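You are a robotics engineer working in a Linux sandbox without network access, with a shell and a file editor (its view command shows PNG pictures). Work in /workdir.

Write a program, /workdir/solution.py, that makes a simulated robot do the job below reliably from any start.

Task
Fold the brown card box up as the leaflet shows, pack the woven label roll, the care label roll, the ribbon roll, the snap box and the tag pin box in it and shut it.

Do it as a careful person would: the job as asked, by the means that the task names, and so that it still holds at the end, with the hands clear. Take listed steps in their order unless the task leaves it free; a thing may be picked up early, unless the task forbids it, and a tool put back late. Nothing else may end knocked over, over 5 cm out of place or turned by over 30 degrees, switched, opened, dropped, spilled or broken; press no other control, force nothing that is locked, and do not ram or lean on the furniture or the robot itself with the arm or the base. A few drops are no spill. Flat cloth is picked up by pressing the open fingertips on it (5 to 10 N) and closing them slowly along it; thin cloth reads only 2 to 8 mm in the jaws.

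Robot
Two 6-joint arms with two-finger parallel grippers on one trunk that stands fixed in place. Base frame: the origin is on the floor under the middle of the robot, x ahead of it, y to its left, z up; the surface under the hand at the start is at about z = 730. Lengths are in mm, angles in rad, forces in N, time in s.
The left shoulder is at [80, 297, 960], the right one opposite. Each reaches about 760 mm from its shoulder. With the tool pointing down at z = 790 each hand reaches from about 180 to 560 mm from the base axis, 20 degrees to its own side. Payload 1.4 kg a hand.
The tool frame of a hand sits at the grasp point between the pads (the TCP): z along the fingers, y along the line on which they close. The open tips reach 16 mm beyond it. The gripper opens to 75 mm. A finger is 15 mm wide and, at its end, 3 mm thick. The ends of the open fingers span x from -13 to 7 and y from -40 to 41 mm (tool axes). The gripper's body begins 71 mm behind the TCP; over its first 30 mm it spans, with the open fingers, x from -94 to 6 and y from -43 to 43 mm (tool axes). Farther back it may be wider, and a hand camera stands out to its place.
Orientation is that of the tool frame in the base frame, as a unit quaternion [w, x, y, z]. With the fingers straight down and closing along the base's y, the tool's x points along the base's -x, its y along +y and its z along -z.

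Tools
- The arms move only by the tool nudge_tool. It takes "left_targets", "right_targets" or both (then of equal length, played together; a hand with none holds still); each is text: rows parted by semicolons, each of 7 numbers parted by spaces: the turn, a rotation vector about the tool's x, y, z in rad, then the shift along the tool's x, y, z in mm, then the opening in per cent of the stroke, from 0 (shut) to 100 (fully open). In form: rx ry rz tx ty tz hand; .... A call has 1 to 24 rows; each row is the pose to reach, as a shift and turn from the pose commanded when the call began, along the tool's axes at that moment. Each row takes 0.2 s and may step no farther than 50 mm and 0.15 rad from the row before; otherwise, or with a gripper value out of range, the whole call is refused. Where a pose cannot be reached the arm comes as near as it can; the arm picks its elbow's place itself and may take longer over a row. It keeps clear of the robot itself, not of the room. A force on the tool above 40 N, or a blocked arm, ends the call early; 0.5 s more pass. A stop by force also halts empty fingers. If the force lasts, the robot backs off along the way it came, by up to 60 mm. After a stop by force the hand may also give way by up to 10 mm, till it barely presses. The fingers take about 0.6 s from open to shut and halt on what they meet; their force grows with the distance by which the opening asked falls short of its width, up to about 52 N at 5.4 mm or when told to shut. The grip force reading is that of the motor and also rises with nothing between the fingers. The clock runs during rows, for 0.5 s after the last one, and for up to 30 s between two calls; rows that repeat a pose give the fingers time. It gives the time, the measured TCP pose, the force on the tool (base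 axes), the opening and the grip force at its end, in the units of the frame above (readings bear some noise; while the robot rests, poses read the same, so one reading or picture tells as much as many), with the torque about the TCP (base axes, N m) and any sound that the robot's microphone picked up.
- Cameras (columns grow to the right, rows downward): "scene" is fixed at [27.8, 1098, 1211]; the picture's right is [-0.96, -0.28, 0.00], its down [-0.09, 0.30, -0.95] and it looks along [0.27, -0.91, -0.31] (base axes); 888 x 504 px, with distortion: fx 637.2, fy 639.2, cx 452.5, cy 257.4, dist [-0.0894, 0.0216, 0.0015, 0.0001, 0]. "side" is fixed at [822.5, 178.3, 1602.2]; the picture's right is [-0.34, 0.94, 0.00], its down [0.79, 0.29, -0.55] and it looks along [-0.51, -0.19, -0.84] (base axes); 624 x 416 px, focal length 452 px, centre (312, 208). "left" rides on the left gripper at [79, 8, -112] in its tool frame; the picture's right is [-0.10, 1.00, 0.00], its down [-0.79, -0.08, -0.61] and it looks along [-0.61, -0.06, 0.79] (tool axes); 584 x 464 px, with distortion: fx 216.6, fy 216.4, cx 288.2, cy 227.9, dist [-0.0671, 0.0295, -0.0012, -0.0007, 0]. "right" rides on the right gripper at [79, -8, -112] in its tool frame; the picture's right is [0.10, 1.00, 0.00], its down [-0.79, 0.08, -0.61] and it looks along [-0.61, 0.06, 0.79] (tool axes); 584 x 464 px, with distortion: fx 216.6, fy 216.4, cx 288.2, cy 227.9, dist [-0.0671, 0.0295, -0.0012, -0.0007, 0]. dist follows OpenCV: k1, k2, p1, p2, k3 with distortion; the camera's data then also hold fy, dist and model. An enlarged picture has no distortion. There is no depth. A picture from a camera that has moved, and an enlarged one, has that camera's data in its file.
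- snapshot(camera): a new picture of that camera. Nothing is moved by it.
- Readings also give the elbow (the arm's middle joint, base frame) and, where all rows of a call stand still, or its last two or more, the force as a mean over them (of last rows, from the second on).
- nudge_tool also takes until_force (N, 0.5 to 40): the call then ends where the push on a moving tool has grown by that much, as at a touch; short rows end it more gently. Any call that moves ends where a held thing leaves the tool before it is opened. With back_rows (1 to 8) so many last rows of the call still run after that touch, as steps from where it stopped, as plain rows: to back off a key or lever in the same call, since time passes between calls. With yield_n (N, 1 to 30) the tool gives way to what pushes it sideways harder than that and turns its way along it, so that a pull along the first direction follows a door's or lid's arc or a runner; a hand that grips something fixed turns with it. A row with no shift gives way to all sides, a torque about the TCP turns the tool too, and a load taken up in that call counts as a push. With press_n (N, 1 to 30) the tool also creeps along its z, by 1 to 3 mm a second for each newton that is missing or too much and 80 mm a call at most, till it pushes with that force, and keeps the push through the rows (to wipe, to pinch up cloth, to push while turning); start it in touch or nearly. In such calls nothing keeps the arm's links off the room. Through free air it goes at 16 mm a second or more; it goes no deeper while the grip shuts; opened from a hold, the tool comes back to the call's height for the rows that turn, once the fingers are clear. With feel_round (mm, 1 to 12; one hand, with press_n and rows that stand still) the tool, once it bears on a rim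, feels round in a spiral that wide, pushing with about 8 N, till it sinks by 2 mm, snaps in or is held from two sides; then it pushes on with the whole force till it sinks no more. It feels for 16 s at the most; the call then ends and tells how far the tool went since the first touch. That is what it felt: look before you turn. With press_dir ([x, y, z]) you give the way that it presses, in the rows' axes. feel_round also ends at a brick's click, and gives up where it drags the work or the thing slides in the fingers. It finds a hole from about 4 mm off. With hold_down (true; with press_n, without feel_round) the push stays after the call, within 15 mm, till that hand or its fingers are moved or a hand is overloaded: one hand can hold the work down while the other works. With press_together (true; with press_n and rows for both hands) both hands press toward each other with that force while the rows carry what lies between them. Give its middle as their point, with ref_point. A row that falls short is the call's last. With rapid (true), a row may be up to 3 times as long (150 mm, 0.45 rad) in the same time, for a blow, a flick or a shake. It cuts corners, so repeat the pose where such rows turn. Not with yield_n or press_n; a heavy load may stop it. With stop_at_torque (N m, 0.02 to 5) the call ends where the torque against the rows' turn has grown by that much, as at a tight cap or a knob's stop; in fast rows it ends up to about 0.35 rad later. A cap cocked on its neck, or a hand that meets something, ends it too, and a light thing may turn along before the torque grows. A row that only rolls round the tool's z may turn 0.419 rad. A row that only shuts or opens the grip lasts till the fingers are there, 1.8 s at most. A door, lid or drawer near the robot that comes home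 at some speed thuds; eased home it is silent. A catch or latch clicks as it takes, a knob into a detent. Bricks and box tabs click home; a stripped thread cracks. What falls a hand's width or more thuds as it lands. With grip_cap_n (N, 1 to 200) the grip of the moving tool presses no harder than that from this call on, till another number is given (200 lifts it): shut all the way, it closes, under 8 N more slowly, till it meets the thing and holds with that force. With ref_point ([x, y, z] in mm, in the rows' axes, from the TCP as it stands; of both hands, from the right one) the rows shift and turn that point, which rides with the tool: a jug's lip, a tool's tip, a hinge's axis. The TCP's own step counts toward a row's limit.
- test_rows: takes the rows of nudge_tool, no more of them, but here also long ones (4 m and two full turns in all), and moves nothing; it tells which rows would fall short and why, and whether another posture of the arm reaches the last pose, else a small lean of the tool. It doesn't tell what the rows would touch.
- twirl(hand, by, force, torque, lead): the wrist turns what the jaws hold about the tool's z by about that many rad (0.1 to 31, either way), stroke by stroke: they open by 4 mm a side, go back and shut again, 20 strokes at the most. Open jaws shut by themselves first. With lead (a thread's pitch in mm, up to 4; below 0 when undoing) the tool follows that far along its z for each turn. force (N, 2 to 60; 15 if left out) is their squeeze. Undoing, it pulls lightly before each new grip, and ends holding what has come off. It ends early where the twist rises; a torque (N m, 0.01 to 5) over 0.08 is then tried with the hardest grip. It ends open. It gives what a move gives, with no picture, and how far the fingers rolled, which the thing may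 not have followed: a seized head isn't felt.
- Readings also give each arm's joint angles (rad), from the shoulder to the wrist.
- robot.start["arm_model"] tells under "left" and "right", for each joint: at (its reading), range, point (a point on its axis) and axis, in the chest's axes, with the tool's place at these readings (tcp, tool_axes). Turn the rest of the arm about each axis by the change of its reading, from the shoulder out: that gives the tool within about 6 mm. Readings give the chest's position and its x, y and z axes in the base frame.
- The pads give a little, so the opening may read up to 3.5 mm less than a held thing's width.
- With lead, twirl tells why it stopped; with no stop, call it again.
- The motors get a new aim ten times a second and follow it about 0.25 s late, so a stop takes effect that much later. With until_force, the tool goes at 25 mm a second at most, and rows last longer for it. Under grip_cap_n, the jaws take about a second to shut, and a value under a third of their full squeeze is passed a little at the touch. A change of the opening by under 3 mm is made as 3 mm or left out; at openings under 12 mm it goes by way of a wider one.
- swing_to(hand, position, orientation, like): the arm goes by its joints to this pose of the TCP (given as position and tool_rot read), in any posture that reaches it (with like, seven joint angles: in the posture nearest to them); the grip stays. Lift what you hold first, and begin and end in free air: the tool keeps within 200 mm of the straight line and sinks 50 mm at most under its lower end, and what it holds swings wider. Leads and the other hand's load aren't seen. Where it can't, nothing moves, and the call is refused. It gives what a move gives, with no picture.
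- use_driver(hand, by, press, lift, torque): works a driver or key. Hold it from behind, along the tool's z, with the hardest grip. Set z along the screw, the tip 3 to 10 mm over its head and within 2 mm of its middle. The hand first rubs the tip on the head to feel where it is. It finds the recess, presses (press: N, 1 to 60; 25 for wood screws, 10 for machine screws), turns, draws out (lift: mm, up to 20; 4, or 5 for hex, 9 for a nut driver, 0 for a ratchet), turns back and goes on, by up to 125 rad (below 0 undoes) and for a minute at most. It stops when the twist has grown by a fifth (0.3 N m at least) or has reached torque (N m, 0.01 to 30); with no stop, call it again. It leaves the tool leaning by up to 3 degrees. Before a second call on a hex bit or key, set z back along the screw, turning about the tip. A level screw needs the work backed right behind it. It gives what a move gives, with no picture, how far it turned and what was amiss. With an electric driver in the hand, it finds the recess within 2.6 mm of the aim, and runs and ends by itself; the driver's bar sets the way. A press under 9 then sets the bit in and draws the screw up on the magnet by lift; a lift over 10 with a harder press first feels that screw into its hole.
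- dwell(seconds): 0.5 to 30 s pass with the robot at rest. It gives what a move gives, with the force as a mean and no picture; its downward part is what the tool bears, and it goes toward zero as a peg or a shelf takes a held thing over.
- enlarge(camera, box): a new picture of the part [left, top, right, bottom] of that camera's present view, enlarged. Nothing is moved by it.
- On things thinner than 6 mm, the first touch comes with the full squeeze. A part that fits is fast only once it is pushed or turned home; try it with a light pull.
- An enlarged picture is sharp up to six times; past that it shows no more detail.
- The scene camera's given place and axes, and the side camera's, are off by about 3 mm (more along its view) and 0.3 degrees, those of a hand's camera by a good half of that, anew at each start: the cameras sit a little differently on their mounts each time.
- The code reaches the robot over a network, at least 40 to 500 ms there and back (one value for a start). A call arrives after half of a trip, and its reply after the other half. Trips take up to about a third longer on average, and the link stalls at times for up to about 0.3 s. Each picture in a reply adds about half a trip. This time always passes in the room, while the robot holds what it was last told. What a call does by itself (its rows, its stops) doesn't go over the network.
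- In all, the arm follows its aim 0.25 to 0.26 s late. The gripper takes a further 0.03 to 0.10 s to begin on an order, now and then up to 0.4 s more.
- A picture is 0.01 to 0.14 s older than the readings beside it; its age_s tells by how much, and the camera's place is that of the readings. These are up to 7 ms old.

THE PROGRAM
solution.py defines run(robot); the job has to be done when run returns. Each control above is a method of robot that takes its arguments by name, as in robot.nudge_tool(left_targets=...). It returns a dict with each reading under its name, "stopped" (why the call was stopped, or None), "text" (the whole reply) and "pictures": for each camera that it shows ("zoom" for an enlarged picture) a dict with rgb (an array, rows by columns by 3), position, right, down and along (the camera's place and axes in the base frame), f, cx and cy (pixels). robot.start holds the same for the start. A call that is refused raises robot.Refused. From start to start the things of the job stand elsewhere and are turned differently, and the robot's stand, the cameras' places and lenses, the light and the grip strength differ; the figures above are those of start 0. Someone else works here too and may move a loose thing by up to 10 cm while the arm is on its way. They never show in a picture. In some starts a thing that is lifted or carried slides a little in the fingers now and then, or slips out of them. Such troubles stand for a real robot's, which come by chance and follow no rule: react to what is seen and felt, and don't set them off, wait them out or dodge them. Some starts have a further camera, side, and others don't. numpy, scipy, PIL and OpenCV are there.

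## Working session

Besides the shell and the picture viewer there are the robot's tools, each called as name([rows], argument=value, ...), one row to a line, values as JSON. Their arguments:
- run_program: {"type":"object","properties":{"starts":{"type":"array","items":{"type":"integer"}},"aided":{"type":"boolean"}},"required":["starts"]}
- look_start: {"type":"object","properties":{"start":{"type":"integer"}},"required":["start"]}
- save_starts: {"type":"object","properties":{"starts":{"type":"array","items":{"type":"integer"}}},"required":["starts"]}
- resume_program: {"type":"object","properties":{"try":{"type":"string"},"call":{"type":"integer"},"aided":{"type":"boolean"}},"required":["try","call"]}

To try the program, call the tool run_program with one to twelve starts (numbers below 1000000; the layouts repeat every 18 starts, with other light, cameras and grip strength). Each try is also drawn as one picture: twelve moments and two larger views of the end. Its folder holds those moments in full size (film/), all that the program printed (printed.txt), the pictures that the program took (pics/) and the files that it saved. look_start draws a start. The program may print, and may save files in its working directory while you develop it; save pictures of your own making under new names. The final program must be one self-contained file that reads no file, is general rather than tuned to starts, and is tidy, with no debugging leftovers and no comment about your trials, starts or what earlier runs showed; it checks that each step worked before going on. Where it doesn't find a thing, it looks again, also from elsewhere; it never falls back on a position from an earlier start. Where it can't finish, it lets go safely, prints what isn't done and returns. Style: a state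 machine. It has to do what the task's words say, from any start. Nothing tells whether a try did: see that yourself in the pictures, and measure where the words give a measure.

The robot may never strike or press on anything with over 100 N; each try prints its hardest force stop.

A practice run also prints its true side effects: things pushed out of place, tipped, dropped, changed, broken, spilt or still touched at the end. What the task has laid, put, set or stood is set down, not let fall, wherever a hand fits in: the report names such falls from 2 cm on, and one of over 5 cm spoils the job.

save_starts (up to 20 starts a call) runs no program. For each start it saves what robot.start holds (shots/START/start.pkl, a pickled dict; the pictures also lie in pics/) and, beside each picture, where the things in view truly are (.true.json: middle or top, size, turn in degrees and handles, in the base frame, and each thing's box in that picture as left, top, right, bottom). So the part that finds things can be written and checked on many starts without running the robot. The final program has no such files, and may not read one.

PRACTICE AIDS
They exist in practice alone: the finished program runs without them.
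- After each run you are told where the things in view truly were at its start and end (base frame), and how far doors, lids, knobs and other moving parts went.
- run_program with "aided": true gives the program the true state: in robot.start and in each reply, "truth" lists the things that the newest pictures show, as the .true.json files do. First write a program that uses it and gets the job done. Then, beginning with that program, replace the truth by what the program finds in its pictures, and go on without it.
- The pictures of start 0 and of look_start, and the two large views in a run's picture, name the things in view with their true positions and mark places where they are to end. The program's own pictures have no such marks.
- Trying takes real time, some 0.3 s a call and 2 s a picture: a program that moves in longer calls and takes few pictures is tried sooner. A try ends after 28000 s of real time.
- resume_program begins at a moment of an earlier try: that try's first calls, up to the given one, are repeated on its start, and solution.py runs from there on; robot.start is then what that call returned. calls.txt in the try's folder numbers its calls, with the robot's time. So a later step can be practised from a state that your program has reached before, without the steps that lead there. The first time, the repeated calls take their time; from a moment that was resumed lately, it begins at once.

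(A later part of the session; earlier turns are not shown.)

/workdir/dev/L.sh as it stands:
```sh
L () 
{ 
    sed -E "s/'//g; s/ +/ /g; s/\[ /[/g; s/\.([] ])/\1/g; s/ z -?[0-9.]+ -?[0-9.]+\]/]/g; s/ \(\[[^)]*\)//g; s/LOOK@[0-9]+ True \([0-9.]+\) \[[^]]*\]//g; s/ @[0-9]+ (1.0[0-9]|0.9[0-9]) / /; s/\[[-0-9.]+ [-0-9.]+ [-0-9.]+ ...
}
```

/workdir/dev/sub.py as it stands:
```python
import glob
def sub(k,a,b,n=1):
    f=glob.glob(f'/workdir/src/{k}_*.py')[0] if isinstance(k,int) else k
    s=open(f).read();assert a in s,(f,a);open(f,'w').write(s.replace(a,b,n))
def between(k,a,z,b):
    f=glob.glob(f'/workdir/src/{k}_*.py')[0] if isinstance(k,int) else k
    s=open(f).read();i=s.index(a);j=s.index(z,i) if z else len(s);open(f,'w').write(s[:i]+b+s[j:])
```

```bash
cd /workdir && cat runs/092_start8/printed.txt | cut -c1-150 | head -60
```

```text
[315]
> roll_front L s25 (0,0,1,0) R s25 ([374 -19 749 z 0.2 0.2],3.3) gap33 STOP@325 stopped in row 3 (left hand): the held t
   338 front=89 top=74 inner=97 rs=90 rfe=90 lfe=90 | l -2,-63,28 want 0,-65,25 w12 g9 F0,0,0 m0,-1,-0
   340 front=87 top=68 inner=77 rs=90 rfe=90 lfe=89 | l -2,-61,32 want 0,-64,31 w21 g1 F0,0,0 m1,-0,-2
   342 front=89 top=74 inner=97 rs=90 rfe=90 lfe=90 | l -2,-64,32 want 0,-65,31 w11 g12 F0,0,0 m-0,1,-0
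   344 front=89 top=73 inner=98 rs=90 rfe=90 lfe=90 | l -2,-65,24 want 0,-65,20 w12 g16 F0,0,-22 m1,-0,27
   346 front=89 top=73 inner=98 rs=90 rfe=90 lfe=90 | l -1,-64,26 want 0,-65,24 w12 g15 F0,0,0 m2,-1,-0
   348 front=52 top=55 inner=61 rs=90 rfe=90 lfe=88 | l -3,-62,81 want 0,-64,80 w21 g0 F0,0,0 m0,-1,-1
   350 front=52 top=55 inner=61 rs=90 rfe=90 lfe=88 | r -2,37,63 want 0,38,66 w0 g0 F0,0,0 m0,0,-2
  @357  0.99 372,20,187  lfe=92/88 front=49/52 top=59/55 inner=57/61
[357]
> roll_front L s25 (0,0,1,0) R s25 ([374 -21 749 z 0.2 0.2],3.3) gap33
   358 front=52 top=55 inner=61 rs=90 ls=85 lfe=88 | l -1,-129,89 want 0,-129,90 w52 g0 F0,0,0 m-3,1,-1
   360 front=52 top=55 inner=61 rs=90 ls=85 lfe=88 | l -2,-128,90 want 0,-129,90 w52 g0 F0,0,0 m-3,1,-0
   363 front=52 top=55 inner=61 rs=90 rfe=90 lfe=88 | l -1,-128,46 want 0,-129,45 w52 g0 F0,0,0 m1,0,1
   365 front=91 top=52 inner=58 rs=90 rfe=92 lfe=94 | l -0,-44,46 want 0,-46,45 w52 g2 F-0,4,0 m3,-7,4
   367 front=90 top=62 inner=68 rs=90 rfe=93 lfe=92 | l 0,-50,24 want 0,-50,28 w38 g1 F0,2,-4 m2,-4,2
   369 front=88 top=68 inner=77 rs=90 rfe=90 lfe=90 | l 0,-57,22 want 0,-53,23 w30 g1 F0,0,-2 m2,-3,2
   371 front=90 top=72 inner=81 rs=90 rfe=90 lfe=92 | l -1,-60,20 want 0,-56,20 w25 g1 F0,0,-2 m-0,-0,4
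   373 front=89 top=78 inner=87 rs=90 rfe=91 lfe=90 | l -0,-63,16 want 0,-59,17 w20 g2 F0,0,-2 m0,-0,4
   375 front=91 top=74 inner=93 rs=90 rfe=92 lfe=92 | l -1,-63,16 want 0,-61,15 w17 g8 F0,0,-1 m-1,2,6
   377 front=91 top=69 inner=108 rs=90 rfe=91 lfe=91 | l -1,-65,17 want 0,-64,14 w12 g10 F0,0,-2 m-2,2,3
   379 front=91 top=69 inner=111 rs=90 rfe=90 lfe=90 | l -1,-66,17 want 0,-65,14 w10 g33 F0,0,-2 m-1,0,2
   381 front=90 top=64 inner=116 rs=90 rfe=90 lfe=90 | l -1,-65,18 want 0,-65,17 w8 g35 F0,0,0 m-3,3,-1
   383 front=88 top=67 inner=82 rs=90 rfe=90 lfe=89 | l 0,-62,29 want 0,-64,31 w21 g2 F0,0,0 m-0,0,-3
   385 front=90 top=69 inner=105 rs=90 rfe=91 lfe=90 | l 0,-66,30 want 0,-65,31 w10 g12 F0,0,0 m-0,0,0
@387 heard: click, click
   387 front=90 top=82 inner=99 rs=90 rfe=90 lfe=90 | l -1,-67,9 want 0,-65,20 w9 g10 F0,0,-22 m0,0,16
   389 front=90 top=82 inner=99 rs=90 rfe=90 lfe=90 | l -1,-66,10 want 0,-65,9 w9 g10 F0,0,0 m1,-1,6
   391 front=89 top=81 inner=98 rs=90 rfe=90 lfe=90 | l -4,-62,81 want 0,-64,80 w21 g0 F0,0,0 m1,-0,-2
   393 front=89 top=81 inner=98 rs=90 rfe=90 lfe=90 | r -2,38,68 want 0,38,66 w0 g0 F0,0,0 m-1,1,-1
> seat_front L s25 (0,0,1,0)
   398 front=89 top=81 inner=98 rs=90 ls=89 rfe=90 lfe=90 | l -2,-63,50 want 0,-63,52 w1 g0 F0,0,0 m-0,0,1
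   400 front=90 top=88 inner=92 rs=90 ls=89 rfe=90 lfe=90 | l -2,-63,43 want 0,-63,47 w1 g0 F0,0,-20 m-1,-0,20
  @406  1.00 372,23,187  ls=90 rfe=90 front=88/89 top=86/88 inner=93/92
[406]
stopped at 406
                                                                                                                                                      
```

```bash
cd /workdir && ls && wc -l src/*
```

```text
build.py
dev
e.sh
mont.py
pics
runs
shots
solution.py
src
start0
v
   216 src/1_base.py
   248 src/2_pictures.py
    59 src/3_finding.py
   124 src/4_rig.py
   259 src/5_cell.py
   422 src/6_folding.py
   164 src/7_packing.py
   180 src/8_job.py
  1672 total
```

```bash
cd /workdir && cat src/1_*.py && cat e.sh && cat dev/L2.sh
```

```text
"""Fold the brown card box, pack the three rolls and the two small boxes in it, and shut it.

Lengths are in mm, forces in N, arm angles in rad and crease angles in degrees (0 is flat).
The arms are soft, so a push is made by commanding the joints past the pose by load over stiffness.
Folded card springs back to about 0.6 of its fold, so a crease that has to stand is overfolded.
"""
import re
from collections import Counter, namedtuple
from contextlib import suppress
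from functools import cached_property
from itertools import product
import cv2
import numpy as np
from scipy.spatial.distance import cdist
from scipy.spatial.transform import Rotation
HANDS=('left','right')
OTHER={'left':'right','right':'left'}
MIRROR={'left':-1.0,'right':1.0}
TABLE=730.0
UP=np.array([0,0,1.0])
OPEN=75.0
class Trouble(Exception):
    """A step could not go on as planned."""
class Moved(Trouble):
    """A thing is no longer where the step was planned for it."""
"§ Geometry"
def unit(v):
    v=np.asarray(v,float);return v/np.linalg.norm(v)
def wrap(angle): return (angle+np.pi)%(2*np.pi)-np.pi
def cos_sin(degrees): return np.cos(np.radians(degrees)),np.sin(np.radians(degrees))
def rot_x(a):
    c,s=np.cos(a),np.sin(a);return np.array([[1,0,0],[0,c,-s],[0,s,c]])
def rot_y(a):
    c,s=np.cos(a),np.sin(a);return np.array([[c,0,s],[0,1,0],[-s,0,c]])
def rot_z(a):
    c,s=np.cos(a),np.sin(a);return np.array([[c,-s,0],[s,c,0],[0,0,1]])
def from_rotvec(v): return Rotation.from_rotvec(v).as_matrix()
def to_rotvec(R): return Rotation.from_matrix(R).as_rotvec()
def frame(R=np.eye(3),p=(0,0,0)):
    T=np.eye(4);T[:3,:3]=R;T[:3,3]=p;return T
def twist_frame(x): return frame(from_rotvec(x[:3]),x[3:6])
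def axes_frame(y,z,p): return frame(np.stack([np.cross(y,z),y,z],1),p)
def inverse(T): return frame(T[:3,:3].T,-T[:3,:3].T@T[:3,3])
def apply(T,points): return np.asarray(points)@T[:3,:3].T+T[:3,3]
def between(A,B,t):
    turn=from_rotvec(t*to_rotvec(A[:3,:3].T@B[:3,:3]))
    return frame(A[:3,:3]@turn,A[:3,3]+t*(B[:3,3]-A[:3,3]))
def apart(A,B):
    """Distance and angle between two poses."""
    cosine=(np.trace(A[:3,:3].T@B[:3,:3])-1)/2
    return np.linalg.norm(A[:3,3]-B[:3,3]),np.arccos(np.clip(cosine,-1,1))
def raised(T,height): return frame(p=height*UP)@T
def backed(T,distance): return T@frame(p=[0,0,-distance])
def yaw_of(T): return np.arctan2(T[1,0],T[0,0])
def tip_of(T): return T[:3,3]+16*T[:3,2]
def tool(tip,z,x):
    """The pose with the fingertips at tip, pointing along z, with the tool's x nearest to x."""
    z=unit(z);return axes_frame(unit(np.cross(z,x)),z,np.asarray(tip,float)-16*z)
def leaning(hand,tip,out=0,side=0,roll=0):
    """A pose at tip that leans outward and sideways (as tangents) and is rolled off the arm's plane."""
    radial=unit([tip[0]-60,tip[1]+MIRROR[hand]*300,0]);across=np.cross(UP,radial)
    return tool(tip,out*radial+side*across-UP,-np.cos(roll)*radial-np.sin(roll)*across)
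"§ Arm model"
JOINT_LOW=np.array([-2.583,-1.536,0.035,-1.536,0.035,-2.059])
JOINT_HIGH=np.array([3.019,2.059,3.054,1.536,3.107,2.059])
STIFFNESS=np.array([80,80,80,10,10,10.0])
FRICTION=np.array([7.3,6.5,6.5,14,13.5,13])/1000
LOAD_FRICTION=np.array([2.3,2.3,2.4,10,12,10])/1000
BIAS=np.array([0,-2,-4.5,0,1,1])/1000
SAG=np.array([0,8,0,25,25,10])/1000
UPPER_ARM,FOREARM,WRIST=264.0,252.24,74.0
FLANGE=np.array([44,0,166.3])
def arm_chain(hand,q):
    """The tool's pose, and a point and the direction of each joint axis."""
    m=MIRROR[hand];base=np.array([60,-m*300,960.0]);swing=rot_z(m*q[0])
    shoulder=base+swing@[20,0,0]
    elbow=shoulder+swing@rot_y(q[1])@[0,0,UPPER_ARM]
    cuff=elbow+swing@rot_y(q[1]+q[2]-0.24)@[0,0,FOREARM]
    pitched=swing@rot_y(q[1]+q[2]+q[3]);wrist=cuff+pitched@[0,0,WRIST]
    R=pitched@rot_x(m*(q[4]-np.pi/2))@rot_z(m*q[5])
    axes=[m*UP,swing[:,1],swing[:,1],swing[:,1],m*pitched[:,0],m*R[:,2]]
    return frame(R,wrist+R@FLANGE),np.array([base,shoulder,elbow,cuff,wrist,wrist]),np.array(axes)
def forward(hand,q): return arm_chain(hand,q)[0]
def solve_arm(hand,T):
    """Joint angles for a tool pose, or None if it is out of reach."""
    m=MIRROR[hand];wrist=T[:3,3]-T[:3,:3]@FLANGE-[60,-m*300,960.0]
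    yaw=np.arctan2(wrist[1],wrist[0]);R=rot_z(-yaw)@T[:3,:3]
    pitch=(np.arctan2(R[0,2],R[2,2])+np.pi/4)%(2*np.pi)-np.pi/4
    tilt=-np.arcsin(np.clip(R[1,2],-1,1));rest=rot_x(-tilt)@rot_y(-pitch)@R
    out=np.hypot(wrist[0],wrist[1])-20-WRIST*np.sin(pitch);up=wrist[2]-WRIST*np.cos(pitch)
    cosine=(out**2+up**2-UPPER_ARM**2-FOREARM**2)/(2*UPPER_ARM*FOREARM)
    if abs(cosine)>1: return None
    elbow=np.arccos(cosine)
    lift=np.arctan2(out,up)-np.arctan2(FOREARM*np.sin(elbow),UPPER_ARM+FOREARM*cosine)
    roll=np.arctan2(rest[1,0],rest[0,0])
    return np.array([m*yaw,lift,elbow+0.24,pitch-lift-elbow-0.24,np.pi/2+m*tilt,m*roll])
def joint_margin(q): return -9 if q is None else min((q-JOINT_LOW).min(),(JOINT_HIGH-q).min())
def point_jacobian(hand,q,point):
    _,points,axes=arm_chain(hand,q);return np.cross(axes,point-points).T
def compliance(hand,q,point):
    """How far a point of the hand gives way, in mm per newton."""
    J=point_jacobian(hand,q,point);return J/STIFFNESS@J.T/1000
def load_torques(hand,q,wrench):
    T,points,axes=arm_chain(hand,q)
    return np.cross(axes,T[:3,3]-points)@wrench[:3]/1000+axes@wrench[3:]
def weight_torques(hand,q):
    T,points,axes=arm_chain(hand,q);torques=np.zeros(6)
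    centres=[*((points[1:4]+points[2:5])/2),apply(T,[-30,0,-105])]
    for centre,mass,n in zip(centres,(1.3,1.0,0.45,0.9),(2,3,4,6)):
        torques[:n]+=(np.cross(centre-points[:n],-9.81*mass*UP)*axes[:n]).sum(1)/1000
    return torques
def read_pose(reply,hand):
    return frame(Rotation.from_quat(np.roll(reply[hand+'_tool_rot'],-1)).as_matrix(),reply[hand+'_position'])
"§ The box and its contents"
"# The box's frame lies in the middle of its floor: x towards the right side, y towards the lid."
Panel=namedtuple('Panel','parent pivot axis outline')
def mirrored(outline): return [(-x,y) for x,y in outline[::-1]]
def symmetric(half): return half+mirrored(half)
SIDE=[(96.5,-63.5),(141.7,-63.5),(141.7,63.5),(96.5,63.5)]
FRONT_EAR=[(99.5,-63.3),(99.5,-122),(129.5,-122),(139.7,-102),(139.7,-63.3)]
BACK_EAR=[(139.7,63.3),(139.7,95),(129.5,115.5),(99.5,115.5),(99.5,63.3)]
WING=[(92.5,117.7),(99,118.5),(107,124),(115,133),(122,144),(129,158),(129,213.5),(92.5,227.7)]
INNER_HALF=[(35,-162),(37.5,-165),(69,-165),(71,-162),(91,-162),(93.5,-118.2)]
PANELS={
 'floor':Panel(None,None,None,symmetric([(96.5,-66.5),(96.5,66.5)])),
 'right side':Panel('floor',(96.5,0),(0,-1),SIDE),'left side':Panel('floor',(-96.5,0),(0,1),mirrored(SIDE)),
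 'right front ear':Panel('right side',(0,-63.3),(-1,0),FRONT_EAR),'left front ear':Panel('left side',(0,-63.3),(-1,0),mirrored(FRONT_EAR)),
 'right back ear':Panel('right side',(0,63.3),(1,0),BACK_EAR),'left back ear':Panel('left side',(0,63.3),(1,0),mirrored(BACK_EAR)),
 'front':Panel('floor',(0,-66.5),(-1,0),symmetric([(98,-111.5),(98,-72),(96.5,-66.5)])),
 'top':Panel('front',(0,-111.5),(-1,0),symmetric([(93.5,-118.2),(93.5,-111.5)])),
 'inner':Panel('top',(0,-118.2),(-1,0),symmetric(INNER_HALF)),
 'back':Panel('floor',(0,66.5),(1,0),symmetric([(96.5,66.5),(96.5,111.6)])),
 'lid':Panel('back',(0,111.6),(1,0),symmetric([(92.5,111.6),(92.5,234.6)])),
 'right wing':Panel('lid',(92.5,0),(0,-1),WING),'left wing':Panel('lid',(-92.5,0),(0,1),mirrored(WING)),
 'flap':Panel('lid',(0,234.6),(1,0),symmetric([(87,234.6),(75.5,271.3)])),
}
NAMES=list(PANELS)
CREASES=NAMES[1:]
SIDES=('right side','left side')
EARS=('right front ear','left front ear','right back ear','left back ear')
WINGS=('right wing','left wing')
FRONT_WALL=('front','top','inner')
COVER=('back','lid','flap')+WINGS
HALF_CARD=1.5
"# A roll's size is its diameter twice; slots are places for the item in the box's frame."
ROLL_SLOTS=((-56,24),(0,26),(56,24))
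CARTON_SLOTS=((-38,-27),(38,-27))
Item=namedtuple('Item','size height is_round colour slots')
ITEMS={'woven label roll':Item((46,46),18,True,'black',ROLL_SLOTS),'care label roll':Item((46,46),20,True,'white',ROLL_SLOTS),'ribbon roll':Item((42,42),17,True,'red',ROLL_SLOTS),
 'snap box':Item((52,36),20,False,'blue',CARTON_SLOTS),'tag pin box':Item((52,36),20,False,'green',CARTON_SLOTS)}
def carried_by(name):
    """Indices of a panel and of all panels that hang on it."""
    children=[n for n in CREASES if PANELS[n].parent==name]
    return [NAMES.index(name)]+[i for child in children for i in carried_by(child)]
CARRIED={name:carried_by(name) for name in NAMES}
def outline_of(name,z=0.0):
    return np.array([(x,y,z) for x,y in PANELS[name].outline])
def panel_frames(angles):
    """For each panel, the map from the flat blank to the folded box."""
    frames={'floor':np.eye(4)}
    for name in CREASES:
        parent,pivot,axis,_=PANELS[name];pivot=np.array([*pivot,0.0]);angle=np.radians(angles.get(name,0))
        R=rot_x(axis[0]*angle) if axis[0] else rot_y(axis[1]*angle)
        frames[name]=frames[parent]@frame(R,pivot-R@pivot)
    return frames
def fold_points(frames,panels,points):
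    T=np.array([frames[name] for name in NAMES])[panels]
    return np.einsum('nij,nj->ni',T[:,:3,:3],points)+T[:,:3,3]
def box_frame(pose): return frame(rot_z(pose[2]),[pose[0],pose[1],TABLE+HALF_CARD])
def sample_rims(step=5.0):
    """Points round every panel: the panel's index, the point, the rim's direction and its normal."""
    rows=[]
    for index,name in enumerate(NAMES):
        corners=outline_of(name);following=np.roll(corners,-1,0);sense=np.sign(np.cross(corners,following)[:,2].sum())
        for a,b in zip(corners,following):
            length=np.linalg.norm(b-a);along=(b-a)/length;n=int(round(length/step))
            rows+=[[index,*(a+(i+0.5)/n*(b-a)),*along,*(sense*np.cross(along,UP))] for i in range(n)]
    rows=np.array(rows);return rows[:,0].astype(int),rows[:,1:4],rows[:,4:7],rows[:,7:10]
def sample_faces(step=12.0):
    """Points all over every panel: the panel's index and the point."""
    rows=[]
    for index,name in enumerate(NAMES):
        corners=np.float32(PANELS[name].outline)
        ticks=[np.linspace(a,b,int((b-a)/step)+2) for a,b in zip(corners.min(0),corners.max(0))]
        rows+=[[index,*p,0] for p in product(*ticks) if cv2.pointPolygonTest(corners,p,True)>-1]
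    rows=np.array(rows,float);return rows[:,0].astype(int),rows[:,1:]
BLANK_CORNER=np.array([-150,-170])
def paint_blank():
    """The flat blank at 1 mm a pixel, with each panel's index."""
    labels=np.full((450,300),-1,np.int16)
    for index,name in enumerate(NAMES): cv2.fillPoly(labels,[np.int32(np.round(PANELS[name].outline-BLANK_CORNER))],index)
    return labels
def is_hidden(frames,eye,points):
    """Which points in the box's frame lie behind some panel when seen from eye."""
    T=np.array([frames[name] for name in NAMES]);local=(np.r_[[eye],points]-T[:,None,:3,3])@T[:,:3,:3]
    start,end=local[:,:1],local[:,1:];behind=(start[...,2]*end[...,2]<0)&(np.abs(end[...,2])>2.5)
    share=start[...,2:]/np.where(behind[...,None],start[...,2:]-end[...,2:],np.inf)
    x,y=np.moveaxis(np.int32(np.clip((start+share*(end-start))[...,:2]-BLANK_CORNER+0.5,0,[299,449])),-1,0)
    return(behind&(BLANK[y,x]==np.arange(len(NAMES))[:,None])).any(0)
BLANK=paint_blank()
RIM_PANEL,RIM_POINT,RIM_ALONG,RIM_NORMAL=sample_rims()
FACE_PANEL,FACE_POINT=sample_faces()
def item_outline(name,grow=0.0):
    """The item's outline about its middle, at the height of its underside."""
    item=ITEMS[name];half=np.array(item.size)/2+grow
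    if item.is_round: corners=np.c_[cos_sin(np.arange(0,360,15))]
    else: corners=np.array([(1,1),(-1,1),(-1,-1),(1,-1)])
    return np.c_[corners*half,np.zeros(len(corners))]
def item_distance(name,place,points):
    """Signed distance of points from an item whose underside is centred on the frame place."""
    item=ITEMS[name];local=apply(inverse(place),points)
    if item.is_round: side=np.hypot(local[...,0],local[...,1])-item.size[0]/2
    else:
        over=np.abs(local[...,:2])-np.array(item.size)/2
        side=np.linalg.norm(np.maximum(over,0),axis=-1)+np.minimum(over.max(-1),0)
    return np.maximum(side,local[...,2]-item.height)
#!/bin/bash
# edit src with python on stdin (sub/between available), then rebuild
cd /workdir; python3 -c "exec(open('dev/sub.py').read());import sys;exec(sys.stdin.read())" && python3 build.py "$@"
. /workdir/dev/L.sh
M () { L $1 400 | sed -E 's/\(-?[0-9.]+ z-?[0-9]+ w([0-9]+)\)/\1/g; s/stopped in row ([0-9]+) \(([lr])[a-z]* hand\): /r\1\2 /g; s/\(the readings are.*//; s/ +/ /g' | cut -c1-${2:-210}; }
```

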